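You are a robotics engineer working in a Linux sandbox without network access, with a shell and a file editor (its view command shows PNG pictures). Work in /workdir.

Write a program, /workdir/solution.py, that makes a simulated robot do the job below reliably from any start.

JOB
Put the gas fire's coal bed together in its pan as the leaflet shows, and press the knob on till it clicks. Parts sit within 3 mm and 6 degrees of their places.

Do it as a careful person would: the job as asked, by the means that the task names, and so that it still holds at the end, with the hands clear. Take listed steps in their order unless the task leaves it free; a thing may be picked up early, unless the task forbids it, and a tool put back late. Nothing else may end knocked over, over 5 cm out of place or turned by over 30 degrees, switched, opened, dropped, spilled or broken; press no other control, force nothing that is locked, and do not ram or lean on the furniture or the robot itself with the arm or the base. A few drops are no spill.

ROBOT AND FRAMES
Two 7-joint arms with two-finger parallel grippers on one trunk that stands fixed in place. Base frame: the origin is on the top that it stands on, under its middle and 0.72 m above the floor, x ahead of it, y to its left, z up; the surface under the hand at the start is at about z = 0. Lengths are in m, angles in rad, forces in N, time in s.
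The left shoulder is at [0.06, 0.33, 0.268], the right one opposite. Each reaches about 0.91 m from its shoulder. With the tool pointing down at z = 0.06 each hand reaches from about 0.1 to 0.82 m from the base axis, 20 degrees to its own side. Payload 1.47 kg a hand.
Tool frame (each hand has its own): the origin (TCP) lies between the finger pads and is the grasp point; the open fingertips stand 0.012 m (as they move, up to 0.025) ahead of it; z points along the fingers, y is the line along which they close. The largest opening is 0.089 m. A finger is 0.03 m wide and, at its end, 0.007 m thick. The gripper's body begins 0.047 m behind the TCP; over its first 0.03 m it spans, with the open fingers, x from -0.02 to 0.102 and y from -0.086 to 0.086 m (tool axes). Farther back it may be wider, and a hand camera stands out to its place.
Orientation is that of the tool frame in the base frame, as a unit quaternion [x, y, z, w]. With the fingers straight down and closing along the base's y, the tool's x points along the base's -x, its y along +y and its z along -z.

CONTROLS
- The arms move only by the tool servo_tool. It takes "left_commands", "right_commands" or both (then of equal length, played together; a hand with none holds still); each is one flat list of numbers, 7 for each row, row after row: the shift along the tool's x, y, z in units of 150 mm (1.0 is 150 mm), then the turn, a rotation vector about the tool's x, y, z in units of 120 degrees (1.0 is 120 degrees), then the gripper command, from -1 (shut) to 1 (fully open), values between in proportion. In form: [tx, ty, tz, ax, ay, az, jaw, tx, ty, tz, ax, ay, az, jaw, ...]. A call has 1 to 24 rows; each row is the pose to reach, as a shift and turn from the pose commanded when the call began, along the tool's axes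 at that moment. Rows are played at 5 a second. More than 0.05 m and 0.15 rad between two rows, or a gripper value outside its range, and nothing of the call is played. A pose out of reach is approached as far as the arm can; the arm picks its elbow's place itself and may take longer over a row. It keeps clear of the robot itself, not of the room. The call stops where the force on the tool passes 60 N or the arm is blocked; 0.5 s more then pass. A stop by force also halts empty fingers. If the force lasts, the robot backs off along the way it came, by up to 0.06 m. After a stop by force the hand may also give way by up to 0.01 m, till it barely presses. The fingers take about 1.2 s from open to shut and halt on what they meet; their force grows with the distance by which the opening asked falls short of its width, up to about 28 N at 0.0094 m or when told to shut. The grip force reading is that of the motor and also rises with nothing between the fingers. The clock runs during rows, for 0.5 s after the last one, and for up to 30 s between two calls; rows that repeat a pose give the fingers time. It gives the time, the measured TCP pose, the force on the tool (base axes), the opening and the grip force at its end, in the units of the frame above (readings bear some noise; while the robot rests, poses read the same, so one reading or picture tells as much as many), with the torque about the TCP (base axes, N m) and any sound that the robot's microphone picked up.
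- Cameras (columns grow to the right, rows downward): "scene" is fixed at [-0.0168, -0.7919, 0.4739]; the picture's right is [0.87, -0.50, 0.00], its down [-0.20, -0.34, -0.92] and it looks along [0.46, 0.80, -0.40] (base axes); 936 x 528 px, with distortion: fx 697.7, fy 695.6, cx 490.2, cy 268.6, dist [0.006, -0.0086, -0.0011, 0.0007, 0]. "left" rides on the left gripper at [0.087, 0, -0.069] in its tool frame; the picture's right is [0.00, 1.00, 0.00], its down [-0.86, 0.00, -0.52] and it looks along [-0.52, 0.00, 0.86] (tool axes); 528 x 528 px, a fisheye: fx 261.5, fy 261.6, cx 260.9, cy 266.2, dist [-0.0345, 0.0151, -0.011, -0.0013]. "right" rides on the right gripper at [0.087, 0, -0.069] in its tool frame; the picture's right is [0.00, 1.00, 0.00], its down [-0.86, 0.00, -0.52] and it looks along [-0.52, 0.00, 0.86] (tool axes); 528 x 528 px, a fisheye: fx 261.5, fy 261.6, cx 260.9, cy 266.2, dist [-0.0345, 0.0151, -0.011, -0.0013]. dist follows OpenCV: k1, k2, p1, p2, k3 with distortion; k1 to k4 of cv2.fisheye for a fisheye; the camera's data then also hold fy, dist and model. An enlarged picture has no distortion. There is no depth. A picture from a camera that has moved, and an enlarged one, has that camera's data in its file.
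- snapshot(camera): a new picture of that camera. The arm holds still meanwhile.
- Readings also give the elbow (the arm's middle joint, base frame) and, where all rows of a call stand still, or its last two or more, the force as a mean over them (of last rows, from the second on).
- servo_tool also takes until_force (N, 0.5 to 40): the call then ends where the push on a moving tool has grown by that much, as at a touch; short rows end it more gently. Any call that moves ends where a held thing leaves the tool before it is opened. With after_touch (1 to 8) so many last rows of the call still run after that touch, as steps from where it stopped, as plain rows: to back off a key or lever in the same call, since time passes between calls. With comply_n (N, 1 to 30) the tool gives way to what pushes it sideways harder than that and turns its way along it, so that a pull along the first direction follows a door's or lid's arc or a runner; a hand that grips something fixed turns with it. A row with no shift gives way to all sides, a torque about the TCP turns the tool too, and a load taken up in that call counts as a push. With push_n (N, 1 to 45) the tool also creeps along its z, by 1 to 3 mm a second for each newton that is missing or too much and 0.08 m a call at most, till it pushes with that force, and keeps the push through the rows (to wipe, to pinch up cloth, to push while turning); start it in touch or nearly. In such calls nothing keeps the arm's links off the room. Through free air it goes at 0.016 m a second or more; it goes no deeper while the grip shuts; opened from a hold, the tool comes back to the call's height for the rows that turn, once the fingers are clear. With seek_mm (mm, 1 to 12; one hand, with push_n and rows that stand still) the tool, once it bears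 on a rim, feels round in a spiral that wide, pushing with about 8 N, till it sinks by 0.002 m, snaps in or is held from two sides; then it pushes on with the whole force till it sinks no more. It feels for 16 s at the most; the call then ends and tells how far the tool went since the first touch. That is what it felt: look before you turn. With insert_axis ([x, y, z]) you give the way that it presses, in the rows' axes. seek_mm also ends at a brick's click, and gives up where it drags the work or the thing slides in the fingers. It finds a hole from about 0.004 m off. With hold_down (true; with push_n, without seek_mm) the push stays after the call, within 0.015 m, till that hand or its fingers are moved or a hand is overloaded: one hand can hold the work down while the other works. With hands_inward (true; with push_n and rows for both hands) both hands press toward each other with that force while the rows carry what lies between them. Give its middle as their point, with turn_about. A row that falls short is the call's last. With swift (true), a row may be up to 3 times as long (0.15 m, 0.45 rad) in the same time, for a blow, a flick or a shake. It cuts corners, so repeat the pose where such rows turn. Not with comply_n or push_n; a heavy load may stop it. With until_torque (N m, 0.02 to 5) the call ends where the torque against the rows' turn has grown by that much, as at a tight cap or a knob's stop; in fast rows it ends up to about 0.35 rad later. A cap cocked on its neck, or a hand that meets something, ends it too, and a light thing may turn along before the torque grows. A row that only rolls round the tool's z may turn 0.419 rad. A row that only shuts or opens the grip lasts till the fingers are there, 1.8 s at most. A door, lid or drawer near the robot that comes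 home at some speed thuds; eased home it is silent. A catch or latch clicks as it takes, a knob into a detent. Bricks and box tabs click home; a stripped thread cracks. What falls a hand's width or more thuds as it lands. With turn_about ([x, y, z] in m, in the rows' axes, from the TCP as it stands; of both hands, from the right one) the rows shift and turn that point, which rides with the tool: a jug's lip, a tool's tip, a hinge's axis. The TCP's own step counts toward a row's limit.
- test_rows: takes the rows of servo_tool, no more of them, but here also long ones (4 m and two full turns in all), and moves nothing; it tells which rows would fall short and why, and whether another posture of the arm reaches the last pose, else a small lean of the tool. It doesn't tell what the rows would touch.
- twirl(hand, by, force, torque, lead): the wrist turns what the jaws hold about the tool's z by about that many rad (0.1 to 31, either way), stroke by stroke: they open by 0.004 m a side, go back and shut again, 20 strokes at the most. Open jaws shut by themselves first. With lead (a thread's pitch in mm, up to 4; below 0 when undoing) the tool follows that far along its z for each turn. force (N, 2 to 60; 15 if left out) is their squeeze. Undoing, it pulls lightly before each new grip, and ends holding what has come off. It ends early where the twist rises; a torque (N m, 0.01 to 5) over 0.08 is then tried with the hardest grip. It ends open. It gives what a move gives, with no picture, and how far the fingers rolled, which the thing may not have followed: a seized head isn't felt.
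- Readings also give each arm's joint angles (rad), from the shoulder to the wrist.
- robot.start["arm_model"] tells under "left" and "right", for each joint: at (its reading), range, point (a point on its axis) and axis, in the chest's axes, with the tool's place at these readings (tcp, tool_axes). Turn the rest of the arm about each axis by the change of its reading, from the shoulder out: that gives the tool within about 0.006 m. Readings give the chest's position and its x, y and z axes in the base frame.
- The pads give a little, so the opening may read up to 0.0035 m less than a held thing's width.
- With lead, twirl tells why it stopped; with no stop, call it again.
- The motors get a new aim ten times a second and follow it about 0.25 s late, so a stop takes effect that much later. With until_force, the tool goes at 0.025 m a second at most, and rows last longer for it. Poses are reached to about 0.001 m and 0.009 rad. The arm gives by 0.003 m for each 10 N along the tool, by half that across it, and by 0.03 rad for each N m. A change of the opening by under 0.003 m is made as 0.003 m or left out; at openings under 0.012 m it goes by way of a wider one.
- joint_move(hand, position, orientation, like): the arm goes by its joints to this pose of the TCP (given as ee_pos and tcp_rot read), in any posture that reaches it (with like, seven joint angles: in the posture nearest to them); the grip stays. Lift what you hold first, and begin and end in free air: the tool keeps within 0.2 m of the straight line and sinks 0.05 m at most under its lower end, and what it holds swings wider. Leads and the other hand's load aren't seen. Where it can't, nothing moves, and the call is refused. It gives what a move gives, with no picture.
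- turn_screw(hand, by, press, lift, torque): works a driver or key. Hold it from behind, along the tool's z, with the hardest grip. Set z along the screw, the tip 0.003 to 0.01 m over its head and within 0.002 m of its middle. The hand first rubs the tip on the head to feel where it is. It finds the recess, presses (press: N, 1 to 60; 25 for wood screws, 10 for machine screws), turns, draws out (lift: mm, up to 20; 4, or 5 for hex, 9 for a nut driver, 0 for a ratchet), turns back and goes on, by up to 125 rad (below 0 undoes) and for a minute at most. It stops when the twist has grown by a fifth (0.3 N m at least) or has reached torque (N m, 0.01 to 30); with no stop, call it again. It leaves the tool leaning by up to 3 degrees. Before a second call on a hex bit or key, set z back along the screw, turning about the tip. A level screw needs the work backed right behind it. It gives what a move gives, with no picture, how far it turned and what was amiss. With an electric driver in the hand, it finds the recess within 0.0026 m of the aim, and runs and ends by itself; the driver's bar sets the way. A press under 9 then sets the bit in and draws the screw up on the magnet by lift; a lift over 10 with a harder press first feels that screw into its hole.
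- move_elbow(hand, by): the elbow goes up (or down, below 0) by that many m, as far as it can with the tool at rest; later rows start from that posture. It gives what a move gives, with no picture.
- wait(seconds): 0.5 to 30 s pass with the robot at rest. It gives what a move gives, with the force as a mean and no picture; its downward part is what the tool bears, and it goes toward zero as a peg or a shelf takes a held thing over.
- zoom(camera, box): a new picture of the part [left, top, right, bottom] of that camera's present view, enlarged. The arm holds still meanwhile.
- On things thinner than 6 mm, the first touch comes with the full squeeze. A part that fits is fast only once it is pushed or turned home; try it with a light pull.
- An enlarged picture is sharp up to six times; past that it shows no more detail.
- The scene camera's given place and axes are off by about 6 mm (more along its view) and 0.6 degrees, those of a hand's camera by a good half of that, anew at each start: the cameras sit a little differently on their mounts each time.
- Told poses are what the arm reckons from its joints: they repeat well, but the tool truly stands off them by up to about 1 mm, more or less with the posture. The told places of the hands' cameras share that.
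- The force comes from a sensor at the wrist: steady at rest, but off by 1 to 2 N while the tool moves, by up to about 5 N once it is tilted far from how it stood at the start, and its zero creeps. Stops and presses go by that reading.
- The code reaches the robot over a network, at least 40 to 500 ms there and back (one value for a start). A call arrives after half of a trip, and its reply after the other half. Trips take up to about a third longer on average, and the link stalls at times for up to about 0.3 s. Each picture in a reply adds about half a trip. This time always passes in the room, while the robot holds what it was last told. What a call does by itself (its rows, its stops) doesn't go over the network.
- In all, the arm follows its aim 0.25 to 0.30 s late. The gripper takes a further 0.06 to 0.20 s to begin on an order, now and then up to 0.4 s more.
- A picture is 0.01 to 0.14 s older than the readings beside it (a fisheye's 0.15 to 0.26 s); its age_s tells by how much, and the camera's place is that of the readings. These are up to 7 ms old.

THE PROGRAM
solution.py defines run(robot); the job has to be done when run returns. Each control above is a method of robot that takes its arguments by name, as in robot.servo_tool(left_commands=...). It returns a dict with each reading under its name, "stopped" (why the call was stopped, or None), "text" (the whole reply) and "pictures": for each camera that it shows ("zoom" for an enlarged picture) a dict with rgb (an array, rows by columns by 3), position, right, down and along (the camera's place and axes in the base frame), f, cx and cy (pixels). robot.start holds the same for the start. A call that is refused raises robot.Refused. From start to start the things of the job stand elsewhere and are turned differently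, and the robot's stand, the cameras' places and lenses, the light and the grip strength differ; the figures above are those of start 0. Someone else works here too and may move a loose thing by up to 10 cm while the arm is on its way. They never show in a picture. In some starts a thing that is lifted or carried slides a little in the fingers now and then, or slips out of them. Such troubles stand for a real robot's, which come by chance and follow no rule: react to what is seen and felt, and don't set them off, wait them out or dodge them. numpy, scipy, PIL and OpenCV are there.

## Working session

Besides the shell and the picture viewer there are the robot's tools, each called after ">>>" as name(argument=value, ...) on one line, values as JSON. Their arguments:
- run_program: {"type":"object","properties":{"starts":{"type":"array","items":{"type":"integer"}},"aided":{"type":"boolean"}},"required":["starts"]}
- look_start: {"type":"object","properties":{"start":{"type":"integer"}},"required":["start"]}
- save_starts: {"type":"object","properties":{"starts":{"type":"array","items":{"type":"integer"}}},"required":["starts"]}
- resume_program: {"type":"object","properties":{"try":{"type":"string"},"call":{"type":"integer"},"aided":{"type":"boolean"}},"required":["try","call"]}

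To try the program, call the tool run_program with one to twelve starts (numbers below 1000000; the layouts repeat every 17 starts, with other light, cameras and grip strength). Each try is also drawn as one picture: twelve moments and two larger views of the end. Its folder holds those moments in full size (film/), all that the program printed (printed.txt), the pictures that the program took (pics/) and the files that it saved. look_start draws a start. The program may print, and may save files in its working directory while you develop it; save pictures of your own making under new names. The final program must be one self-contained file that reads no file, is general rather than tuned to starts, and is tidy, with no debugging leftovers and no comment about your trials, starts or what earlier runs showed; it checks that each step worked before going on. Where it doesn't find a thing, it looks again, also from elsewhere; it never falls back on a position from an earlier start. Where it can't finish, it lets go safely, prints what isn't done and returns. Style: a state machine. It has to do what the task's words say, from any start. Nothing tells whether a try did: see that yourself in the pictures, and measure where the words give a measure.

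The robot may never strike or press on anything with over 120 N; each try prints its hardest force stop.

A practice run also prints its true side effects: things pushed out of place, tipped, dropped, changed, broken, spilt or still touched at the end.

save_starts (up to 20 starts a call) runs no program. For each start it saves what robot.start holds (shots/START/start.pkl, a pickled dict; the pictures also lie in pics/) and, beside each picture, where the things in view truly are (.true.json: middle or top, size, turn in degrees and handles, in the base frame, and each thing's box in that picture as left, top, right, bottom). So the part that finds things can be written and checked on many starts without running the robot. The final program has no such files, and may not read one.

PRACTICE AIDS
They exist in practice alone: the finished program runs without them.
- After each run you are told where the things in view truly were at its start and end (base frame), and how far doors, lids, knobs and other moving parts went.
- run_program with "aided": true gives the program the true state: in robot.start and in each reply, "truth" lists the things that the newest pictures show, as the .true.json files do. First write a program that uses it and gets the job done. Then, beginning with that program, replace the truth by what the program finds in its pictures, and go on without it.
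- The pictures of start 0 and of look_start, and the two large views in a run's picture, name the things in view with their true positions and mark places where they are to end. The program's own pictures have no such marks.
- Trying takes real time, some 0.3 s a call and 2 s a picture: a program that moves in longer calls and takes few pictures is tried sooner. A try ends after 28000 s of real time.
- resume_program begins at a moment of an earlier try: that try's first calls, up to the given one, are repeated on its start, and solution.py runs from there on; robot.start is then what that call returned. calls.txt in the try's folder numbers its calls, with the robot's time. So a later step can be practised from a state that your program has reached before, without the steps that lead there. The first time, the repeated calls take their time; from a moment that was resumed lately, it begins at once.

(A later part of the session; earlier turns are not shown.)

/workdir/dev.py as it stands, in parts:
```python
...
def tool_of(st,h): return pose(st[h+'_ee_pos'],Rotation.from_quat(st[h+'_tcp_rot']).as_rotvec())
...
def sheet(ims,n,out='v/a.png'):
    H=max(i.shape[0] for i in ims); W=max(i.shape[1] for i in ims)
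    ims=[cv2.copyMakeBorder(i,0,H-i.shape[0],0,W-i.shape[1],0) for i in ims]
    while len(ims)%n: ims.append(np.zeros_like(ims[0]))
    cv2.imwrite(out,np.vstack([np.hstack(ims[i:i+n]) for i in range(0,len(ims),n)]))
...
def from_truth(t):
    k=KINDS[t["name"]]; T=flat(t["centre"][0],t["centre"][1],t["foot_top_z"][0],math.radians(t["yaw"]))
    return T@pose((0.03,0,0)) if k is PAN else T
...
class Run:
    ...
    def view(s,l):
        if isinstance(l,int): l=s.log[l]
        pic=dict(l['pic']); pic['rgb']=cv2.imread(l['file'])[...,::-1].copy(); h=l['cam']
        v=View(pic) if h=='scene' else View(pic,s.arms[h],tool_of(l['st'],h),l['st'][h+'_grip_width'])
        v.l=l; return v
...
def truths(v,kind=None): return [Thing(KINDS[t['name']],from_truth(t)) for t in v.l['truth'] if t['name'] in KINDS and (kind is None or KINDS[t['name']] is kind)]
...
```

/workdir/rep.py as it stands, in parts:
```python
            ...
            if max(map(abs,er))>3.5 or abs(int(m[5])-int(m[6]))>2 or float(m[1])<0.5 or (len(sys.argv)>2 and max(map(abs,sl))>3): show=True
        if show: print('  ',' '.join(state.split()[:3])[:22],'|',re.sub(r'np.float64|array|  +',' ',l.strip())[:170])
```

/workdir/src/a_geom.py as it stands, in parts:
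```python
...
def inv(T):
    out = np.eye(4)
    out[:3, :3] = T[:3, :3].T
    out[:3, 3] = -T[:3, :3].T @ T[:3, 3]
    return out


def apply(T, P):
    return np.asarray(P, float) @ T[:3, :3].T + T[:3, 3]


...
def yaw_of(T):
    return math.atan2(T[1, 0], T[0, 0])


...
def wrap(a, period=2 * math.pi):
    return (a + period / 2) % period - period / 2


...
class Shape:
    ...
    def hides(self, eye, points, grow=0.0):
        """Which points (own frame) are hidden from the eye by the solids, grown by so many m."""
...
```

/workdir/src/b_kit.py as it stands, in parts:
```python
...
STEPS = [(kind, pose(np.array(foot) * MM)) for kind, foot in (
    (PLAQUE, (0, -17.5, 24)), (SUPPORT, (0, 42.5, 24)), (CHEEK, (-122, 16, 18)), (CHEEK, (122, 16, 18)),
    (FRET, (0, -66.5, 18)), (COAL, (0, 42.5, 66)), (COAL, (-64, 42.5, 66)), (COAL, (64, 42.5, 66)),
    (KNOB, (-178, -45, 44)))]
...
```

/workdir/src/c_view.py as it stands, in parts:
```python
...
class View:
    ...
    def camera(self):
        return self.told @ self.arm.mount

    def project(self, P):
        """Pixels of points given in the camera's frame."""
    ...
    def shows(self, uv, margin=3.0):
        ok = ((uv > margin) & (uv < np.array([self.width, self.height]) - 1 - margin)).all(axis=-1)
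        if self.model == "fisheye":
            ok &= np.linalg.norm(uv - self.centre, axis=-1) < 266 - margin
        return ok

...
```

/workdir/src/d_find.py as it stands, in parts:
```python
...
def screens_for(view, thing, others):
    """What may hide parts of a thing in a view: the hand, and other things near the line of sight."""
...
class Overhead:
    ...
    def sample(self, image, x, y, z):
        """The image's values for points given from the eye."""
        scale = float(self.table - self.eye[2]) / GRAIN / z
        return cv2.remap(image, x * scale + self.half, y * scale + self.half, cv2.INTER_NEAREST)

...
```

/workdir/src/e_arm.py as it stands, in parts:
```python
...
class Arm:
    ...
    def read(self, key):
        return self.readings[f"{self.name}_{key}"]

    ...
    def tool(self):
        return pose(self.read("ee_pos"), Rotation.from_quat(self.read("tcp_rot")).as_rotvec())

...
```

```bash
cd /workdir && cat src/h_job.py; cat dev.py
```

```text
# ---------------------------------------------------------------- the job

MOST_ATTEMPTS = 10
IN_HAND = np.array([3, 1, 8, 15, 70, 15]) * MM
PAN_DRIFT = np.array([2, 2, 1.5, 2, 2, 8]) * MM


def sighted_in_hand(view, kind, expected, others):
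    """A held part as the view shows it; it may have slid down or tipped between the pads."""
    to_base = view.tool
    screens = screens_for(view, Thing(kind, to_base @ expected), others)[:1]
    back = inv(view.camera) @ to_base
    spread = IN_HAND if kind.turns else IN_HAND * (0.7, 1, 1, 3, 1, 8)
    sighting = Sighting(view, kind.shape, lambda x: back @ nudged(expected, x, np.zeros(3)), screens)
    fits = [Fit([sighting], spread, (5, 3, 1.5, 1.5), (0, 0, down, 0, pitch, 0))
            for down in (0, 0.005, 0.01, 0.016, 0.024) for pitch in (0, -0.07, 0.07)]
    fit = max(fits, key=lambda f: f.score - 0.01 * np.sum((f.x / spread) ** 2))
    part = Thing(kind, to_base @ nudged(expected, fit.x, np.zeros(3)))
    part.score = fit.score * min(1.0, 1.6 * paint_match(view, part, screens)[0])
    return part


class Job:
    """The state machine. Each state is a method that gives the next one, or None at the end."""

    def __init__(self, robot):
        readings = dict(robot.start)
        self.arms = [Arm(robot, readings, name) for name in ("left", "right")]
        self.scene = Scene(self.arms)
        self.views = []
        self.placed = [None] * len(STEPS)
        self.step, self.attempts = 0, collections.Counter()
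        self.move, self.in_hand, self.misses = None, None, 0
        self.clicked = False
        self.trouble = ""

    def run(self):
        state = self.start
        while state:
            state = state()

    def fail(self, trouble):
        self.trouble = trouble
        return self.finish

    # -- getting to know the table

    def start(self):
        for arm in self.arms:
            arm.move(raised(arm.aim, max(0.0, 0.33 - arm.aim[2, 3])))
        for arm in sorted(self.arms, key=lambda arm: -arm.side * arm.polar(arm.aim)[1]):
            self.scene.park(arm)
        return self.find_pan

    def find_pan(self):
        scene = self.scene
        self.views = [view for arm in self.arms for view in scene.survey(arm, SURVEY)]
        guesses = [guess for view in self.views for guess in scene.guesses([view], PAN, rests_of(PAN))]
        best = max(guesses, key=lambda thing: thing.score, default=None)
        if best and best.score > FAIR:
            scene.things.append(best)
        scene.pan = scene.things[0] if scene.things else scene.hunt(PAN)
        if not scene.pan:
            return self.fail("the pan was not found")
        scene.find(LEAFLET, self.views) or scene.hunt(LEAFLET)
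        return self.calibrate

    def calibrate(self):
        for arm in self.arms[::-1]:
            views = self.scene.calibrate(arm) or self.scene.calibrate(arm)
            if not views:
                return self.fail(f"the {arm.name} camera got no good view of the pan")
            self.views += views
        return self.take_stock

    def take_stock(self):
        scene = self.scene
        for leaflet in scene.of_kind(LEAFLET):
            leaflet.pose = refine([v for v in self.views if in_sight(v, leaflet)] or self.views, leaflet, []).pose
        parts = [kind for kind, _ in STEPS]
        missing = [kind for kind in [RACK, STAND] + parts if not scene.find(kind, self.views)]
        for kind in missing:
            if kind in parts:
                scene.hunt(kind)
        return self.choose

    # -- one part after the other

    def choose(self):
        scene = self.scene
        if all(self.placed):
            return self.press if not self.clicked else self.inspect
        self.step = self.placed.index(None)
        kind, seat = STEPS[self.step]
        self.attempts[self.step] += 1
        if self.attempts[self.step] > MOST_ATTEMPTS:
            return self.fail(f"the {kind.name} would not go into its place")
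        loose = [thing for thing in scene.of_kind(kind) if thing not in scene.seated]
        if not loose:
            return self.choose if scene.hunt(kind) else self.fail(f"no {kind.name} was found")
        moves = [move for thing in loose for arm in self.arms
                 for move in seat_moves(arm, thing, scene.pan.pose @ seat, scene.others(thing), scene.table)]
        for move in sorted(moves, key=lambda move: move.cost)[:24]:
            scene.use(move.arm)
            if self.feasible(move):
                self.move = move._replace(place=inv(scene.pan.pose) @ move.place)
                return self.approach
        return self.fail(f"there is no way to take the {kind.name} to its place")

    def feasible(self, move):
        arm, scene, hand = move.arm, self.scene, whole_hand(move.opening)
        pick, place = move.thing.pose @ move.grip, move.place @ move.grip
        there = next(route(arm, arm.aim, raised(pick, LOOK_HEIGHT), hand, scene.others(None)), None)
        over = next(route(arm, raised(pick, 0.04), raised(place, 0.05), hand, scene.others(move.thing)), None)
        return there and over and arm.can_follow(there[::3] + [there[-1], pick] + over[::3] + [over[-1], place])

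    def approach(self):
        _, thing, arm, grip, arm.order, _ = self.move
        expected = Thing(thing.kind, thing.pose)
        if not self.scene.travel(arm, raised(thing.pose @ grip, LOOK_HEIGHT)):
            self.scene.park(arm)
            return self.choose
        if not self.scene.recheck(arm.look(), thing):
            return self.look_again
        same = apart(expected.pose, thing.pose)
        return self.grasp if same[0] < 0.006 and same[1] < 0.12 else self.choose

    def look_again(self):
        thing = self.move.thing
        self.scene.things.remove(thing)
        if not self.scene.hunt(thing.kind, thing.middle):
            return self.fail(f"the {thing.kind.name} was not found again")
        return self.choose

    def grasp(self):
        _, thing, arm, grip, _, _ = self.move
        pick, expected = thing.pose @ grip, Thing(thing.kind, thing.pose)
        arm.move(raised(pick, LOOK_HEIGHT - 0.01))
        there = arm.move(pick, 0.005, until_force=10) and self.scene.recheck(arm.look(), thing)
        if there and alike(thing, expected, 0.004, 0.08):
            arm.grip(0.0)
            self.in_hand = inv(grip)
            if self.holding():
                return self.lift
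            arm.grip(self.move.opening)
        arm.move(raised(arm.aim, LOOK_HEIGHT), 0.02)
        return self.choose if there else self.look_again

    def holding(self):
        return abs(self.move.arm.opening - self.move.thing.kind.width) < 0.0055

    def watch_part(self):
        """Look at the held part. Gives the view, or None if the part is no longer in the fingers."""
        _, thing, arm, _, _, _ = self.move
        view = arm.look()
        if not self.holding():
            return None
        part = sighted_in_hand(view, thing.kind, self.in_hand, [])
        if part.score > FAINT:
            self.in_hand = inv(view.tool) @ part.pose
        thing.pose, thing.score = view.tool @ self.in_hand, part.score
        return view

    def lift(self):
        arm = self.move.arm
        arm.move(raised(arm.aim, 0.04), 0.02)
        self.misses = 0
        return self.carry if self.watch_part() else self.lost

    def seated_tool(self, height=0.0):
        """The tool's pose with the held part so far above its seat."""
        return raised(self.scene.pan.pose @ self.move.place @ inv(self.in_hand), height)

    def carry(self):
        _, thing, arm, _, _, _ = self.move
        for _ in range(2):
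            if self.scene.travel(arm, self.seated_tool(thing.kind.depth + 0.03), thing, self.in_hand):
                return self.align
            if not self.watch_part():
                return self.lost
        return self.fail(f"the {thing.kind.name} could not be carried to its place")

    def align(self):
        _, thing, arm, _, _, _ = self.move
        for _ in range(4):
            view = self.watch_part()
            if not view:
                return self.lost
            pan = refine([view], self.scene.pan, self.scene.others(self.scene.pan), PAN_DRIFT, (4, 2, 1.5))
            if pan.score > FAINT:
                self.scene.shift_pan(pan.pose)
            hover = self.seated_tool(thing.kind.depth + HOVER)
            distance, angle = apart(hover, arm.tool)
            arm.move(hover, 0.01)
            if distance < 0.002 and angle < 0.02:
                break
        return self.insert

    def insert(self):
        _, thing, arm, _, _, _ = self.move
        arm.move(self.seated_tool(-0.006), 0.003, until_force=8)
        if not self.holding():
            return self.lost
        short = arm.tool[2, 3] - self.seated_tool()[2, 3]
        self.short = short
        if short < 0.5 * thing.kind.depth:
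            return self.release
        self.misses += 1
        if self.misses > 2:
            return self.release
        if self.misses == 2:
            return self.feel_in
        arm.move(raised(arm.aim, HOVER), 0.01)
        return self.align

    def feel_in(self):
        _, thing, arm, _, _, _ = self.move
        down = (-UP @ arm.aim[:3, :3]).tolist()
        arm.play([arm.aim] * 4, push_n=10, seek_mm=5, insert_axis=down)
        if not self.holding():
            return self.lost
        if arm.tool[2, 3] - self.seated_tool()[2, 3] < 0.5 * thing.kind.depth:
            return self.release
        arm.move(raised(arm.aim, HOVER), 0.01)
        return self.align

    def release(self):
        _, thing, arm, _, _, _ = self.move
        thing.pose = arm.tool @ self.in_hand
        arm.grip(thing.kind.width + ROOM_TO_RELEASE)
        arm.move(raised(arm.aim, LOOK_HEIGHT), 0.02)
        return self.check

    def check(self):
        scene, thing = self.scene, self.move.thing
        seat = scene.pan.pose @ self.move.place
        if not self.sits(thing, seat):
            return self.choose if thing.score > FAIR else self.look_again
        self.placed[self.step] = thing
        scene.seated.append(thing)
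        return self.choose

    def sits(self, thing, seat):
        """Look whether a part is in its seat, and note where it is."""
        scene, views = self.scene, []
        heading = yaw_of(scene.active.aim)
        for turn in (0.8, -0.8):
            view = scene.look_at(apply(seat, thing.kind.middle), 0.06 + 0.7 * thing.kind.radius, heading + turn)
            if not view:
                continue
            views.append(view)
            before = scene.pan.pose
            pan = refine(views, scene.pan, scene.others(scene.pan), PAN_DRIFT, (4, 2, 1.5))
            if pan.score > FAINT:
                scene.shift_pan(pan.pose)
            seat = scene.pan.pose @ inv(before) @ seat
            inside = refine(views, Thing(thing.kind, seat), scene.others(thing), IN_SEAT, (3, 2, 1.5))
            starts = [thing, inside] + [Thing(thing.kind, raised(seat, h * thing.kind.depth)) for h in (0.5, 1)]
            free = best_of(views, starts, scene.others(thing), LOOSE * 0.6, (6, 3, 2, 1.5))
            self.info = (round(inside.score, 2), round(free.score, 2), ((inv(seat) @ free.pose)[:3, 3] / MM).round(1),
                         round(math.degrees(turned_from(free, seat)), 1), len(views))
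            if inside.score > max(FAIR, 0.9 * free.score) and apart(inside.pose, seat)[0] < 0.003:
                thing.pose, thing.score = inside.pose, inside.score
                return True
            thing.pose, thing.score = free.pose, free.score
        return False

    def lost(self):
        _, thing, arm, _, _, _ = self.move
        thing.pose = arm.tool @ self.in_hand
        arm.grip(self.move.opening)
        arm.move(raised(arm.aim, LOOK_HEIGHT), 0.02)
        return self.look_again

    def press(self):
        scene, knob = self.scene, self.placed[-1]
        self.attempts["press"] += 1
        if self.attempts["press"] > 3:
            return self.fail("the knob did not click")
        top = apply(knob.pose, (0, 0, KNOB.shape.corners[:, 2].max()))
        poses = [(arm, tool_pose(top, heading, lean) @ pose((0, 0, -fingertip(0.0))), lean)
                 for arm in self.arms for heading in np.radians(ALL_ROUND) for lean in (0.0, 0.2)]
        costs = [arm.strain(T) + 20 * lean + (arm is not scene.active) + crowding(T, 0.0, scene.others(knob), scene.table)
                 for arm, T, lean in poses]
        for i in np.argsort(costs)[:4]:
            arm, T, _ = poses[i]
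            scene.use(arm)
            arm.order = 0.0
            if costs[i] < math.inf and scene.travel(arm, raised(T, 0.02)):
                arm.grip(0.0)
                arm.move(raised(T, -0.008), 0.003, until_force=6)
                arm.play([arm.aim] * 15, push_n=45)
                arm.move(raised(T, 0.04), 0.02)
                break
        self.clicked = "snap" in " ".join(scene.active.heard)
        return self.choose

    def inspect(self):
        return self.finish

    def finish(self):
        for arm in sorted(self.arms, key=lambda arm: arm is not self.scene.active):
            self.scene.park(arm)
        undone = [kind.name for (kind, _), thing in zip(STEPS, self.placed) if not thing]
        if self.trouble:
            print(f"Not finished: {self.trouble}. Not in place: {', '.join(undone) or 'nothing'}.")
        else:
            print("The coal bed is laid and the knob has clicked on.")
        return None


IN_SEAT = np.array([1.5, 1.5, 0.5, 4, 4, 20]) * MM
import pickle,glob,sys
for f in sorted(glob.glob('/workdir/src/[a-d]_*.py')): exec(compile(open(f).read(),f,'exec'))
np.set_printoptions(precision=3,suppress=True,linewidth=170)
def tool_of(st,h): return pose(st[h+'_ee_pos'],Rotation.from_quat(st[h+'_tcp_rot']).as_rotvec())
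def overlay(s,x,sc=1.0,reach=0.002):
    s.measure(x,reach)
    im=cv2.resize(s.view.rgb[...,::-1],None,fx=sc,fy=sc,interpolation=cv2.INTER_CUBIC)
    return draw(im,s,x,sc)
def draw(im,s,x,sc=1.0):
    if len(s.edges):
        gap,tr=s.match(x,0.6*MM)
        for u,t in zip(s.uv,tr):
            cv2.circle(im,(int((u[0]+.5)*sc*16-8),int((u[1]+.5)*sc*16-8)),14,(0,255,0) if t>0.4 else (255,0,255),-1,cv2.LINE_AA,4)
    return im
def sheet(ims,n,out='v/a.png'):
    H=max(i.shape[0] for i in ims); W=max(i.shape[1] for i in ims)
    ims=[cv2.copyMakeBorder(i,0,H-i.shape[0],0,W-i.shape[1],0) for i in ims]
    while len(ims)%n: ims.append(np.zeros_like(ims[0]))
    cv2.imwrite(out,np.vstack([np.hstack(ims[i:i+n]) for i in range(0,len(ims),n)]))
def rectify(view,rel,xs,ys,res,plane=lambda X,Y:np.stack([X,Y,0*X],-1),grid=10):
    X,Y=np.meshgrid(np.arange(xs[0],xs[1],res),np.arange(ys[1],ys[0],-res))
    uv=view.project(apply(rel,plane(X,Y)*MM))
    im=view.sample(uv,view.rgb)[...,::-1].copy()
    for x in np.arange(math.ceil(xs[0]/grid)*grid,xs[1],grid):
        c=int(round((x-xs[0])/res)); cv2.putText(im,f'{x:g}',(c-8,10),0,0.35,(0,255,255))
        for y in np.arange(math.ceil(ys[0]/grid)*grid,ys[1],grid):
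            cv2.drawMarker(im,(c,int(round((ys[1]-y)/res))),(0,255,255),0,5)
    for y in np.arange(math.ceil(ys[0]/grid)*grid,ys[1],grid): cv2.putText(im,f'{y:g}',(0,int((ys[1]-y)/res)+4),0,0.35,(0,255,255))
    return im
KINDS={k.name:k for k in (PAN,RACK,STAND,PLAQUE,SUPPORT,CHEEK,FRET,COAL,KNOB)}; KINDS["gas fire leaflet"]=LEAFLET
def from_truth(t):
    k=KINDS[t["name"]]; T=flat(t["centre"][0],t["centre"][1],t["foot_top_z"][0],math.radians(t["yaw"]))
    return T@pose((0.03,0,0)) if k is PAN else T
class FakeArm:
    def __init__(s,name): s.name=name; s.mount=np.eye(4); s.grey=0
class Run:
    def __init__(s,d):
        s.d=d if d.startswith('runs') else glob.glob('runs/'+d)[0]; s.log=pickle.load(open(s.d+'/log.pkl','rb')); s.arms={h:FakeArm(h) for h in('left','right')}
        fs=[f for f in sorted(glob.glob(s.d+'/pics/*.png'),key=lambda f:int(f.split('/')[-1].split('_')[0])) if not f.split('/')[-1].startswith('000')]
        if len(fs)!=len(s.log): print('count mismatch',s.d,len(fs),len(s.log))
        for l,f in zip(s.log,fs): l['file']=f
    def view(s,l):
        if isinstance(l,int): l=s.log[l]
        pic=dict(l['pic']); pic['rgb']=cv2.imread(l['file'])[...,::-1].copy(); h=l['cam']
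        v=View(pic) if h=='scene' else View(pic,s.arms[h],tool_of(l['st'],h),l['st'][h+'_grip_width'])
        v.l=l; return v
    def views(s,tag): return [s.view(l) for l in s.log if l['tag'].startswith(tag)]
def truths(v,kind=None): return [Thing(KINDS[t['name']],from_truth(t)) for t in v.l['truth'] if t['name'] in KINDS and (kind is None or KINDS[t['name']] is kind)]
def mounted(d):
    R=Run(d); M=pickle.load(open('mounts.pkl','rb'))
    for h,a in R.arms.items(): a.mount=M.get((R.d,h),np.eye(4)); a.pan=M.get((R.d,h,'pan'))
    return R
def show(v,things,others=(),sc=2,crop=None,size=600):
    ss=[Sighting(v,t.kind.shape,lambda x,t=t:inv(v.camera)@t.pose,screens_for(v,t,[o for o in list(others)+list(things) if o is not t])) for t in things]
    for s in ss: s.measure(0,0.002)
    uv=np.vstack([s.uv for s in ss if len(s.edges)]); c=(uv.min(0)+uv.max(0))/2; h=np.ptp(uv,axis=0).max()/2+12; sc=size/2/h
    im=cv2.resize(v.rgb[...,::-1],None,fx=sc,fy=sc,interpolation=cv2.INTER_CUBIC); im=(255*(im/255.)**0.7).astype(np.uint8)
    for s in ss: draw(im,s,0,sc)
    return cv2.getRectSubPix(im,(size,size),tuple((c*sc).astype(float)))
def levelled(d):
    R=mounted(d); R.table=[t for x in R.log[:4] for t in x['truth'] if t['name']=='burner pan'][0]['foot_top_z'][0]
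    for h,a in R.arms.items():
        if a.pan is None: continue
        a.mount=shifted(a.mount,np.array([0,-0.52,0.86])*(a.pan[2,3]-R.table)); a.pan=a.pan.copy(); a.pan[2,3]=R.table
    return R
def crop(v,shape,rel,c,h,size=500):
    s=Sighting(v,shape,lambda x:rel); s.measure(0,0.002); sc=size/2/h
    im=cv2.resize(v.rgb[...,::-1],None,fx=sc,fy=sc,interpolation=cv2.INTER_CUBIC); im=(255*(im/255.)**0.55).astype(np.uint8); draw(im,s,0,sc)
    return cv2.getRectSubPix(im,(size,size),(c[0]*sc,c[1]*sc))
```

```bash
cd /workdir && sed 's/np.float64//g; s/array//g' runs/014_start117/dev.txt | cut -c1-200 | head -90
```

```text
start call 0 t 0 cpu 0
find_pan call 9 t 24 cpu 0
    guesses burner pan 1 []
    guesses burner pan 1 [(0.76, [349, 106, 21]), (0.63, [349, 45, 21]), (0.44, [350, 164, 21])]
    guesses burner pan 1 [(0.78, [348, 103, 23]), (0.64, [347, 43, 23]), (0.48, [348, 135, 23])]
    guesses burner pan 1 []
    guesses burner pan 1 []
    guesses burner pan 1 [(0.88, [348, 105, 27]), (0.64, [348, 44, 27]), (0.62, [348, 136, 27])]
    guesses leaflet 6 [(0.83, [608, 154, 128]), (0.36, [690, 294, 132])]
calibrate call 36 t 63 cpu 6
    calib right True [-0.9 -3.5 -0.4] [-0.6 -2.7  4.2] err [-0.2 -0.1 -1.2] tilt 0/0 dyaw 1
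    calib left True [ 0.8  2.6 -1. ] [-1.4  0.8  2.6] err [ 0.5 -0.7 -0. ] tilt 0/0 dyaw 0
take_stock call 67 t 132 cpu 7
    guesses cheek rack 12 [(0.52, [264, 678, 8]), (0.41, [254, 689, 8]), (0.35, [315, -413, 6])]
    closer cheek rack 0.26 at [261. 681.  10.] lean 0 
    closer cheek rack 0.28 at [251. 691.  11.] lean 0 
    guesses fret stand 12 [(0.56, [359, -212, 8]), (0.43, [294, 368, 9]), (0.43, [358, -223, 9])]
    guesses burner plaque 12 [(0.74, [284, 363, 8]), (0.38, [408, 631, 8]), (0.37, [389, 784, 11])]
    guesses coal support 12 [(0.72, [357, 472, 19]), (0.38, [378, 473, 19]), (0.36, [326, 471, 19])]
    guesses side cheek 12 []
    guesses side cheek 12 []
    guesses brass fret 12 [(0.53, [359, -213, 42]), (0.39, [361, -189, 42]), (0.38, [355, -268, 42])]
    closer brass fret 0.71 at [ 359. -213.   42.] lean 0 err [-0.2  0.6  1.4] tilt 0/0 dyaw -0
    guesses moulded coal 12 [(0.57, [575, -159, 17]), (0.53, [474, -312, 15]), (0.53, [479, -108, 15])]
    guesses moulded coal 12 [(0.53, [474, -312, 15]), (0.53, [479, -108, 15])]
    closer moulded coal 0.83 at [ 473. -312.   15.] lean 0 err [-0.4  0.  -2.1] tilt 0/0 dyaw 1
    guesses moulded coal 12 [(0.53, [479, -108, 15])]
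    closer moulded coal 0.78 at [ 478. -109.   17.] lean 0 err [-0.4 -0.7 -0.3] tilt 0/0 dyaw -1
    guesses valve knob 12 [(0.79, [213, 232, 6]), (0.29, [642, -589, 7]), (0.27, [369, 237, 7])]
    guesses side cheek 3 [(0.28, [316, -443, 51])]
    closer side cheek 0.26 at [ 315. -444.   54.] lean 0 err [-1.   0.4  0.2] tilt 0/0 dyaw 0
    guesses side cheek 3 []
    guesses side cheek 5 [(0.35, [542, 601, 54]), (0.29, [537, 602, 54]), (0.28, [522, 603, 54])]
    closer side cheek 0.41 at [543. 605.  55.] lean 0 err [229.9 989.3   1.1] tilt 0/0 dyaw 174
    closer side cheek 0.35 at [541. 606.  54.] lean 0 err [228.  989.6  -0.1] tilt 0/0 dyaw 173
    guesses side cheek 5 [(0.26, [367, -824, 55])]
    closer side cheek 0.05 at [ 365. -825.   55.] lean 0 err [  48.9 -380.6    1. ] tilt 0/0 dyaw 56
    guesses side cheek 3 []
    guesses side cheek 3 []
    guesses side cheek 5 [(0.36, [524, 606, 54]), (0.34, [551, 600, 55]), (0.26, [542, 601, 53])]
    closer side cheek 0.38 at [524. 607.  53.] lean 0 err [211.3 991.1  -1.2] tilt 0/0 dyaw -5
    closer side cheek 0.41 at [551. 605.  54.] lean 0 err [237.9 989.    0.4] tilt 0/0 dyaw 173
    guesses side cheek 5 [(0.25, [367, -824, 55])]
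    closer side cheek 0.04 at [ 364. -825.   55.] lean 0 err [  48.3 -381.2    1.2] tilt 0/0 dyaw 56
      joint_move right 320 None
CHOSE burner plaque left cost 4.5 lean 0 open 0.058
approach burner plaque call 321 t 604 cpu 65
    recheck True err [1.  0.1 0.3] tilt 0/0 dyaw -0
grasp burner plaque call 325 t 611 cpu 66
    recheck True err [ 0.8 -0.1  0.3] tilt 0/0 dyaw -0
    held 0.93 slid [-1.3 -0.1 -0.2] [-0.   0.4  0.3] err [0.7 0.1 0.3] tilt 1/0 dyaw -0
carry burner plaque call 333 t 622 cpu 66
align burner plaque call 335 t 628 cpu 66
    held 0.94 slid [-1.4  0.3 -0.5] [-0.1  0.2  0.2] err [ 0.2 -0.3  0.9] tilt 0/0 dyaw 0
    held 0.93 slid [-1.1  0.2 -0.1] [-0.   0.2  0.1] err [ 0.  -0.1  0.1] tilt 0/0 dyaw 0
insert burner plaque call 341 t 634 cpu 66
    short 9.9 pan err [ 0.6 -0.5 -0.6] tilt 0/0 dyaw 0
align burner plaque call 343 t 638 cpu 66
    held 0.94 slid [-1.5  0.3 -0.7] [-0.1 -0.   0.1] err [ 0.3 -0.7  0.7] tilt 1/0 dyaw 0
insert burner plaque call 346 t 641 cpu 66
    short 9.9 pan err [ 0.6 -0.3 -0.4] tilt 0/0 dyaw 0
feel_in burner plaque call 347 t 643 cpu 66
check burner plaque call 350 t 665 cpu 66
    sits False ((0.4), (0.92), ([ -1.7, -10.8,   1. ]), 3.7, 2) err [ 0.2 -0.2  0.9] tilt 2/0 dyaw -1
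CHOSE burner plaque left cost 7.8 lean 0 open 0.058
approach burner plaque call 359 t 676 cpu 67
    recheck True err [-0.1 -0.6  1.1] tilt 2/0 dyaw -1
grasp burner plaque call 363 t 680 cpu 67
    recheck True err [ 0.2 -0.6  0.8] tilt 2/0 dyaw -1
    held 0.93 slid [0.9 0.2 0. ] [ 0.1 -1.   0. ] err [-0.6 -0.5  1. ] tilt 1/0 dyaw -1
carry burner plaque call 371 t 691 cpu 67
align burner plaque call 373 t 693 cpu 67
    held 0.94 slid [0.8 0.3 0.1] [ 0.2 -0.9 -0.1] err [-0.1 -0.6  0.4] tilt 0/1 dyaw 0
    held 0.94 slid [0.7 0.4 0.1] [ 0.3 -0.8 -0.1] err [-0.7 -0.4  0.6] tilt 0/1 dyaw 0
insert burner plaque call 379 t 700 cpu 67
    short 1.1 pan err [ 0.8 -0.4 -0.4] tilt 0/0 dyaw -1
check burner plaque call 382 t 705 cpu 67
    sits True ((0.96), (0.97), ([-1.9,  0.3,  3.8]), 1.6, 1) err [ 0.1 -0.3  0.1] tilt 0/0 dyaw -1
CHOSE coal support left cost 5.1 lean 0 open 0.070
approach coal support call 387 t 710 cpu 67
    recheck True err [ 0.4  0.  -0.3] tilt 0/0 dyaw -0
grasp coal support call 391 t 716 cpu 67
    recheck True err [ 0.1 -0.2 -0.5] tilt 0/0 dyaw -0
    held 0.90 slid [0.1 0.2 0.5] [-0.1  0.  -0.3] err [-0.1 -0.2 -0.3] tilt 0/0 dyaw -0
carry coal support call 399 t 727 cpu 67
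align coal support call 401 t 733 cpu 68
    held 0.92 slid [-0.1  0.2  5.2] [-0.1 -0.  -0.1] err [ 0.3 -0.1 -0.3] tilt 0/0 dyaw -1
    held 0.90 slid [0.3 0.1 5. ] [-0.3  0.1 -0.1] err [-0.6 -0.2 -0.1] tilt 0/0 dyaw -1
insert coal support call 407 t 739 cpu 68
    short 0.6 pan err [ 0.8 -0.2 -0.7] tilt 0/0 dyaw -1
```

```bash
cd /workdir && sed 's/np.float64//g; s/array//g' runs/014_start119/dev.txt | cut -c1-200 | head -60; ls runs/014_start119 runs/014_start119/pics
```

```text
start call 0 t 0 cpu 0
find_pan call 9 t 22 cpu 0
    guesses burner pan 1 []
    guesses burner pan 1 [(0.76, [351, 177, 28]), (0.63, [350, 117, 27]), (0.49, [350, 148, 28])]
    guesses burner pan 1 [(0.78, [352, 178, 28]), (0.62, [352, 118, 28]), (0.45, [352, 147, 29])]
    guesses burner pan 1 []
    guesses burner pan 1 []
    guesses burner pan 1 [(0.85, [344, 185, 36]), (0.63, [344, 125, 36]), (0.53, [400, 186, 22])]
    guesses leaflet 6 [(0.63, [574, 272, 132]), (0.33, [567, 310, 132]), (0.29, [434, -578, 135])]
calibrate call 36 t 57 cpu 7
    calib right False [0. 0. 0.] [0. 0. 0.] err [-8.  10.5  6.7] tilt 0/0 dyaw 0
    calib right False [0. 0. 0.] [0. 0. 0.] err [-8.  10.5  6.7] tilt 0/0 dyaw 0
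finish call 63 t 109 cpu 9
      joint_move right 67 None
END the right camera got no good view of the pan calls 67 pics 12 t 123 cpu 9 elbows {'left': (0.5128, 48), 'right': (0.3999, 66)} {'grasp': 0, 'insert': 0, 'feel_in': 0, 'lost': 0, 'look_again': 0, '
runs/014_start119:
calls.txt
dev.txt
film
film.png
log.pkl
pics
printed.txt
solution.py

runs/014_start119/pics:
000_left.json
000_left.png
000_right.json
000_right.png
000_scene.json
000_scene.png
016_left.json
016_left.png
021_left.json
021_left.png
026_left.json
026_left.png
035_right.json
035_right.png
040_right.json
040_right.png
044_right.json
044_right.png
051_right.json
051_right.png
057_right.json
057_right.png
062_right.json
062_right.png
067_right.json
067_right.png
073_right.json
073_right.png
078_right.json
078_right.png
```

```bash
cd /workdir && cat > t5.py <<'E'
from dev import *
R=Run('014_start117')
for i,l in enumerate(R.log[:24]): print(i,l['n'],l['tag'],l['cam'],np.round(l['st'][l['cam']+'_ee_pos'],2))
ims=[R.view(i).rgb[...,::-1] for i in (3,4,5)]
ls=[l for l in R.log if l['tag']=='take_stock']
for i,l in enumerate(ls):
    p=l['st'][l['cam']+'_ee_pos']
    if abs(p[0]-0.315)<0.12 and abs(p[1]+0.44)<0.15: print('near',R.log.index(l)); ims.append(R.view(l).rgb[...,::-1])
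sheet(ims[:6],3)
print([(t['name'],t['centre'],t['yaw']) for t in R.log[4]['truth']])
E
python t5.py
```

```text
0 13 find_pan left [0.32 0.58 0.34]
1 17 find_pan left [0.42 0.33 0.34]
2 21 find_pan left [0.32 0.09 0.34]
3 28 find_pan right [ 0.32 -0.58  0.34]
4 32 find_pan right [ 0.42 -0.33  0.34]
5 36 find_pan right [ 0.32 -0.08  0.34]
6 41 calibrate right [0.25 0.14 0.25]
7 46 calibrate right [0.44 0.   0.25]
8 50 calibrate right [0.3  0.   0.17]
9 58 calibrate left [0.42 0.17 0.24]
10 63 calibrate left [ 0.27 -0.01  0.24]
11 67 calibrate left [0.28 0.13 0.17]
12 72 take_stock left [0.3  0.62 0.16]
13 76 take_stock left [0.19 0.68 0.16]
14 80 take_stock left [0.29 0.63 0.16]
15 84 take_stock left [0.18 0.69 0.16]
16 89 take_stock left [ 0.29 -0.21  0.24]
17 93 take_stock left [ 0.39 -0.15  0.24]
18 100 take_stock right [ 0.4  -0.31  0.11]
19 104 take_stock right [ 0.44 -0.25  0.11]
20 109 take_stock right [ 0.48 -0.18  0.11]
21 114 take_stock right [ 0.44 -0.09  0.13]
22 119 take_stock right [ 0.32 -0.58  0.34]
23 123 take_stock right [ 0.42 -0.33  0.34]
near 18
near 22
near 23
near 25
near 26
near 40
near 46
near 47
near 62
[('burner pan', [0.347, 0.107, 0.025], -91.0), ('burner plaque', [0.283, 0.363, 0.009], 2.0), ('coal support', [0.356, 0.472, 0.021], 3.0), ('moulded coal', [0.478, -0.108, 0.017], -103.0), ('moulded coal', [0.575, -0.159, 0.017], -49.0), ('moulded coal', [0.473, -0.312, 0.017], 83.0), ('side cheek', [0.313, -0.384, 0.054], -87.0), ('side cheek', [0.316, -0.444, 0.054], -87.0), ('brass fret', [0.359, -0.214, 0.041], -94.0), ('valve knob', [0.212, 0.231, 0.007], -177.0), ('verandah post', [0.41, 0.689, 0.075], -93.0), ('fret stand', [0.359, -0.214, 0.007], -94.0), ('cheek rack', [0.315, -0.414, 0.007], -87.0), ('verandah post', [0.414, 0.759, 0.075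], -93.0), ('fretwork beam', [0.349, 0.763, 0.026], -93.0), ('short pine tree', [0.484, 0.67, 0.072], -93.0)]
```

View /workdir/v/a.png

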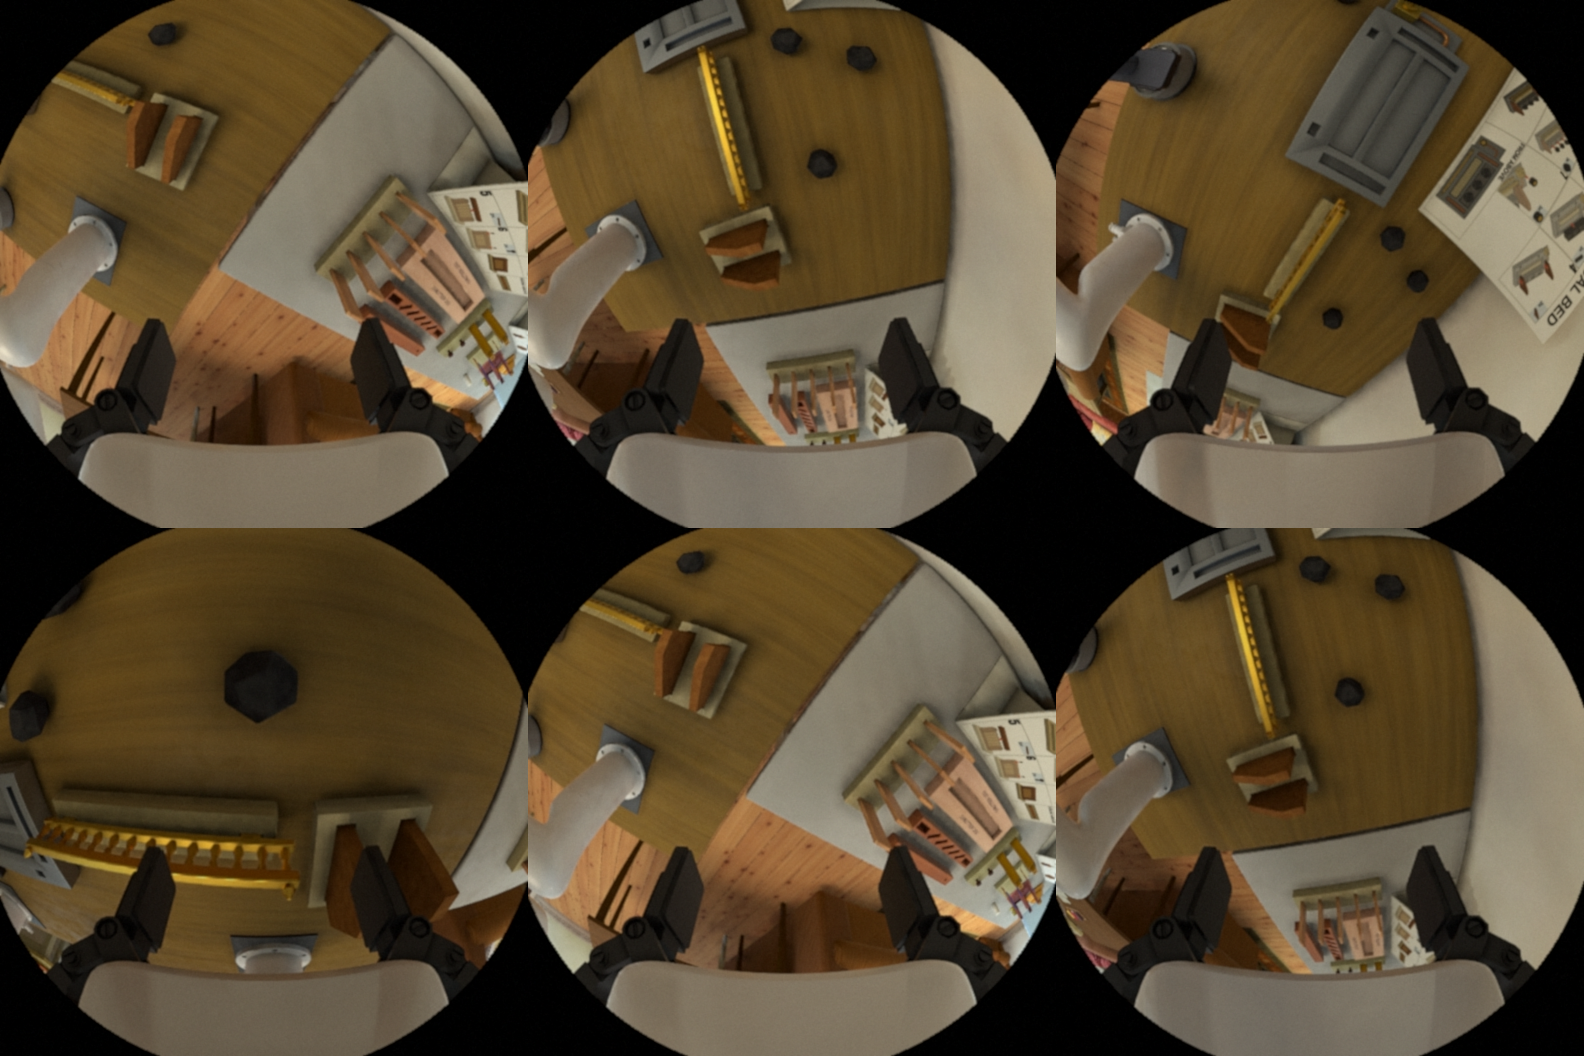

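```bash
cd /workdir && cat > t6.py <<'E'
from dev import *
import collections
out={}
for d in sorted(glob.glob('runs/014_*')+glob.glob('runs/012_*')):
    R=Run(d); acc=collections.defaultdict(list); greys=[]
    M=R.log[-1].get('mounts') or {h:pickle.load(open('mounts.pkl','rb')).get((d,h),np.eye(4)) for h in('left','right')}
    for h in M: R.arms[h].mount=M[h]
    for l in [l for l in R.log if l['cam']!='scene'][:14]:
        v=R.view(l); 
        if v.model!='fisheye': continue
        ts=truths(v); greys.append(v.arm.grey)
        for t in ts:
            if np.linalg.norm(t.middle-v.camera[:3,3])>0.5: continue
            sc=screens_for(v,t,[o for o in ts if o is not t])
            P=apply(inv(v.camera)@t.pose,t.kind.inner); uv=v.project(P); seen=v.shows(uv,15)&(P[:,2]>0.01)
            for sh,rel in sc: seen&=~sh.hides(inv(rel)[:3,3],apply(inv(rel),P))
            if seen.sum()>6: acc[t.kind.name].append(np.median(v.sample(uv[None,seen])[0],axis=0))
    out[d]={k:np.array(a) for k,a in acc.items()}; out[d]['grey']=np.array(greys)
pickle.dump(out,open('paints.pkl','wb'))
ks=['grey','burner pan','side cheek','cheek rack','brass fret','moulded coal','burner plaque','coal support','valve knob']
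print(' '*8,' | '.join('%-16s'%k for k in ks))
for d,a in out.items(): print(d[5:8]+d[-4:],' | '.join('%5.2f%6.2f%6.2f'%tuple(np.median(a[k],axis=0)) if k in a else ' '*17 for k in ks))
E
python t6.py
```

```text
         grey             | burner pan       | side cheek       | cheek rack       | brass fret       | moulded coal     | burner plaque    | coal support     | valve knob      
012t102  5.01  0.13 -0.03 | -0.27  0.02 -0.00 | -1.05  0.52 -0.15 | -0.69  0.28  0.04 | -0.60  0.76  0.18 | -1.24  0.07 -0.00 | -0.07  0.21  0.04 | -0.78  0.04 -0.01 | -1.25  0.17 -0.02
012t103  5.02  0.17 -0.02 | -0.25 -0.03 -0.00 | -0.99  0.69  0.00 |  0.07  0.23  0.09 | -0.58  0.68  0.19 | -1.17 -0.03 -0.01 | -0.31  0.23  0.07 | -0.73 -0.01 -0.02 | -0.65  0.54  0.17
012t104  4.89  0.05 -0.03 | -0.48  0.03 -0.00 | -1.07  0.66 -0.13 | -0.66  0.31  0.04 | -0.73  0.79  0.20 | -1.37  0.05  0.01 | -0.21  0.29  0.04 | -0.83  0.05  0.02 | -1.03  0.39  0.11
012t105  5.01  0.15 -0.09 | -0.42  0.01  0.00 | -1.14  0.58 -0.03 |                   | -0.56  0.83  0.20 | -1.28  0.06 -0.00 | -0.14  0.14  0.02 | -0.75  0.06  0.00 | -0.86  0.48  0.12
012t106  4.89  0.27  0.02 | -0.42 -0.05  0.01 | -0.83  0.61 -0.08 | -0.27  0.15  0.03 | -0.47  1.01  0.39 | -1.15 -0.06 -0.03 | -0.00  0.12  0.03 | -0.58 -0.11 -0.02 | -0.70  0.20  0.03
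012t107  4.86  0.28  0.04 | -0.30 -0.03  0.02 | -0.77  0.51 -0.09 |                   | -0.42  0.90  0.36 | -1.14 -0.02 -0.01 |  0.06  0.20  0.03 | -0.56 -0.02 -0.01 | -0.45  0.36  0.15
012t108  5.01  0.13  0.01 | -0.50  0.02 -0.01 | -0.99  0.75  0.02 | -0.84  0.42  0.04 | -0.62  0.85  0.23 | -1.22  0.06  0.01 | -0.22  0.23  0.08 | -0.95  0.03 -0.00 | -0.88  0.33  0.07
012t109  5.11  0.16  0.03 | -0.33 -0.04 -0.01 | -0.86  0.57 -0.14 |                   | -0.51  1.10  0.37 | -1.18 -0.03 -0.04 | -0.13  0.17  0.07 | -0.72 -0.06 -0.01 | -0.86  0.18  0.03
012t110  4.95  0.18 -0.08 | -0.44 -0.03  0.00 | -1.12  0.49 -0.18 | -0.40  0.23  0.01 | -0.63  0.77  0.22 | -1.26  0.01 -0.01 | -0.16  0.22  0.05 | -0.80 -0.01  0.02 | -0.67  0.49  0.16
012t111  5.21  0.08 -0.04 | -0.56  0.00  0.00 | -1.02  0.53 -0.06 |                   | -0.49  1.03  0.23 | -1.35  0.08 -0.01 | -0.04  0.24  0.09 | -0.75  0.13  0.02 | -0.84  0.27  0.05
012t112  5.11  0.08 -0.01 | -0.35 -0.03  0.00 | -1.13  0.57  0.01 | -0.51  0.38  0.09 | -0.63  0.94  0.26 | -1.19  0.04 -0.00 |  0.00  0.16  0.07 | -0.59  0.06 -0.00 | -0.81  0.26  0.02
012t113  5.07  0.13 -0.02 | -0.38  0.02  0.00 | -1.06  0.68 -0.07 |                   | -0.63  0.86  0.17 | -1.23  0.06  0.01 | -0.01  0.17  0.06 | -0.66 -0.03  0.01 | -0.76  0.24 -0.01
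014t115  5.19 -0.02 -0.06 | -0.51  0.05 -0.00 | -0.81  0.57 -0.09 | -0.46  0.36  0.04 | -0.62  0.86  0.32 | -1.35  0.03 -0.00 | -0.25  0.30  0.04 | -0.81  0.14  0.01 | -0.66  0.74  0.21
014t117  4.96  0.18  0.03 | -0.49 -0.06  0.00 | -0.99  0.81  0.10 | -0.38  0.27  0.09 | -0.56  0.89  0.31 | -1.22 -0.01 -0.01 | -0.11  0.18  0.08 | -0.89  0.05 -0.01 | -0.54  0.55  0.18
014t118  4.96  0.17  0.03 | -0.39 -0.05 -0.01 | -1.02  0.49 -0.11 | -0.27  0.23  0.06 | -0.43  0.79  0.30 | -1.20  0.02  0.02 | -0.15  0.19  0.06 | -0.57  0.10 -0.02 | -0.34  0.47  0.11
014t119  5.05  0.12 -0.03 | -0.41  0.03  0.00 | -0.89  0.61 -0.06 | -0.43  0.24  0.05 | -0.49  0.59  0.19 | -1.31  0.06  0.01 | -0.11  0.34  0.06 | -0.84  0.12  0.02 | -1.02  0.44  0.02
014t120  5.11  0.23  0.07 | -0.40 -0.04  0.00 | -1.05  0.70 -0.02 | -0.37  0.30  0.10 | -0.50  0.64  0.13 | -1.24 -0.00  0.00 | -0.03  0.15  0.03 | -0.74 -0.01 -0.02 | -0.02  0.38  0.11
014t121  5.31  0.25  0.05 | -0.43  0.02  0.01 | -0.87  0.71 -0.03 | -0.50  0.23  0.08 | -0.69  0.84  0.27 | -1.38 -0.00 -0.03 | -0.20  0.16  0.04 | -0.94  0.06 -0.02 | -0.74  0.48  0.17
014t122  5.08  0.17 -0.05 | -0.39 -0.02  0.01 | -0.92  0.53 -0.14 | -0.34  0.21  0.04 | -0.42  0.71  0.30 | -1.31  0.00 -0.01 |  0.00  0.17  0.08 | -0.92  0.03  0.01 | -0.58  0.44  0.15
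014t123  5.03  0.13  0.04 | -0.35  0.00 -0.01 | -0.95  0.51 -0.05 | -0.46  0.24  0.07 | -0.45  0.79  0.19 | -1.20  0.00 -0.01 |  0.15  0.21  0.06 | -0.50  0.05  0.01 |  0.08  0.50  0.19
014t124  4.93  0.14 -0.03 | -0.43 -0.07 -0.02 | -0.49  0.47 -0.05 | -0.18  0.26  0.07 | -0.15  0.58  0.14 | -1.08 -0.05  0.00 | -0.10  0.18  0.09 | -0.56  0.03  0.01 | -0.10  0.47  0.13
014t125  5.15  0.14 -0.01 | -0.51  0.03  0.02 | -0.88  0.52 -0.15 | -0.43  0.30  0.07 | -0.46  0.60  0.10 | -1.12 -0.03 -0.00 | -0.14  0.20  0.06 | -0.89  0.07  0.01 | -0.39  0.44  0.11
014t126  5.03  0.05 -0.03 | -0.53  0.01 -0.00 | -0.82  0.59 -0.05 | -0.57  0.25  0.07 | -0.59  0.86  0.29 | -1.27 -0.03  0.02 | -0.39  0.25  0.02 | -1.00  0.12  0.00 | -0.27  0.70  0.12
014t127  4.99  0.16 -0.01 | -0.47 -0.01  0.01 | -1.06  0.63 -0.05 | -0.22  0.26  0.07 | -0.40  0.85  0.26 | -1.32 -0.04 -0.02 | -0.19  0.24  0.07 | -0.78  0.09  0.01 | -0.19  0.59  0.19
```

```bash
cd /workdir && cat > t7.py <<'E'
from dev import *
import re
for d in sorted(glob.glob('runs/014_*')):
    R=Run(d); L=open(d+'/dev.txt').read().split('\n')
    ins=[(int(l.split('call')[1].split()[0]),l.split(' call')[0][7:],float(L[i+1+[j for j in range(4) if L[i+1+j].startswith('    short')][0]].split()[1])) for i,l in enumerate(L) if l.startswith('insert')]
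    for n,name,short in ins:
        if name not in('burner plaque','coal support'): continue
        l=[l for l in R.log if l['n']<=n][-1]; nxt=[l for l in R.log if l['n']>n][0]
        h=l['cam']; tool=tool_of(l['st'],h)
        tp=[t for t in l['truth'] if t['name']=='burner pan']; tq=[t for t in l['truth'] if t['name']==name]
        pan=[t[1] for t in nxt['things'] if t[0]=='burner pan'][0]
        seat=dict((k.name,s) for k,s in STEPS)[name]
        est=inv(pan@seat)@tool@nxt['in_hand']
        s=''
        if tp and tq:
            tr=inv(from_truth(tp[0])@seat)@from_truth(tq[0]); s='true %s %.0f'%((tr[:3,3]*1000).round(1),math.degrees(wrap(yaw_of(tr),math.pi)))
        print(d[-3:],h[0],R.log.index(l),name[:8],'short %4.1f'%short,'est',(est[:3,3]*1000).round(1),'%.1f'%math.degrees(wrap(yaw_of(est),math.pi)),'head %.0f'%math.degrees(yaw_of(inv(pan)@tool)),s)
E
python t7.py
```

```text
115 l 22 burner p short  9.7 est [-0.3 -0.1 22.3] 0.1 head 0 true [-0.4 -0.1 21. ] 0
115 l 23 burner p short  1.5 est [ 0.1  0.7 21.9] -0.1 head -0 true [ 0.7  0.8 21. ] 0
115 l 29 coal sup short -0.1 est [-0.2  0.3 21.8] 0.5 head 0 true [-0.2  0.1 21. ] 1
117 l 72 burner p short  9.9 est [-0.3  0.4 22.4] 0.1 head 0 true [ 0.3  1.  21. ] 0
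117 l 73 burner p short  9.9 est [ 0.4 -0.4 21.7] 0.1 head 0 true [ 0.3  0.  20. ] 0
117 l 80 burner p short  1.1 est [-0.8  0.7 21.7] -0.2 head -0 true [-0.8  1.9 20. ] -1
117 l 86 coal sup short  0.6 est [-0.2 -0.3 22.4] -0.0 head -0 true [ 0.3  1.  21. ] 0
118 l 26 burner p short  1.0 est [-0.5  0.1 22.8] 0.3 head 0 true [ 0.4  0.1 22. ] 1
118 l 32 coal sup short  8.3 est [ 0.6  0.1 22.3] -0.5 head -0 true [ 0.1 -0.5 23. ] 0
118 l 34 coal sup short  8.7 est [-0.3  0.1 22. ] 0.2 head 0 true [ 0.1 -0.5 22. ] 1
120 l 24 burner p short  1.0 est [-0.7  0.  22.2] -0.3 head -0 true [-1.1  0.4 21. ] 0
120 l 30 coal sup short -0.1 est [-0.6 -0.5 22. ] 0.2 head 0 true [-1.3 -0.3 21. ] 0
121 l 22 burner p short  0.5 est [-0.2 -0.3 21.9] -0.2 head -0 true [-0.4 -0.3 21. ] -1
121 l 32 coal sup short  8.5 est [ 0.2  0.2 21.2] -0.2 head 0 true [ 0.1  0.3 21. ] 0
121 l 33 coal sup short  0.0 est [-0.5  0.1 20.1] 0.3 head 0 true [ 0.1  0.3 19. ] 0
122 l 24 burner p short  9.9 est [-0.9 -0.6 21.1] 0.0 head 0 true [-1.5 -1.2 19. ] 0
122 l 25 burner p short 10.3 est [ 0.3  0.1 21.4] -0.0 head 0 true [ 0.4  0.1 20. ] 0
122 l 31 coal sup short  0.8 est [-1.5  0.3 21.8] 0.1 head 0 true [-1.8  0.9 21. ] 0
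123 l 40 burner p short  0.8 est [-0.4  0.7 22.3] 0.2 head -0 true [-0.3  0.5 21. ] 0
123 l 46 coal sup short  0.3 est [-1.1  0.  21.8] 0.3 head 0 true [-0.5 -1.  20. ] 0
123 l 53 coal sup short -0.3 est [-0.5  0.3 21.6] -0.1 head -0 true [-0.6  0.  21. ] 0
124 l 27 burner p short  0.7 est [ 0.1 -1.  22.9] 0.0 head -0 true [ 0.7 -0.  22. ] 0
124 l 33 coal sup short -0.1 est [-0.7 -0.  22. ] -0.3 head -0 true [-1.3  0.  22. ] 0
125 l 19 burner p short  0.7 est [ 0.1 -0.3 21.6] 0.0 head 0 true [-0.1  0.5 20. ] 0
125 l 25 coal sup short  0.0 est [-0.3 -0.3 21.6] 0.1 head 0 true [-0.3 -0.2 21. ] 0
126 l 33 burner p short  2.5 est [-0.3 -0.7 21.9] -0.2 head -0 true [ 0.  -0.5 21. ] 0
126 l 39 coal sup short  0.1 est [ 0.2  0.1 21.5] 0.0 head 0 true [ 0.7 -0.1 21. ] 0
127 l 28 burner p short  9.8 est [-0.5 -0.6 20.9] 0.1 head 0 true [ 0.3  0.4 19. ] 0
127 l 29 burner p short  9.9 est [ 0.   0.8 21.2] 0.2 head 0 true [ 0.5  1.4 20. ] 0
127 l 35 coal sup short  0.8 est [ 0.3 -0.8 22.9] 0.1 head 0 true [ 0.6 -0.6 22. ] 0
```

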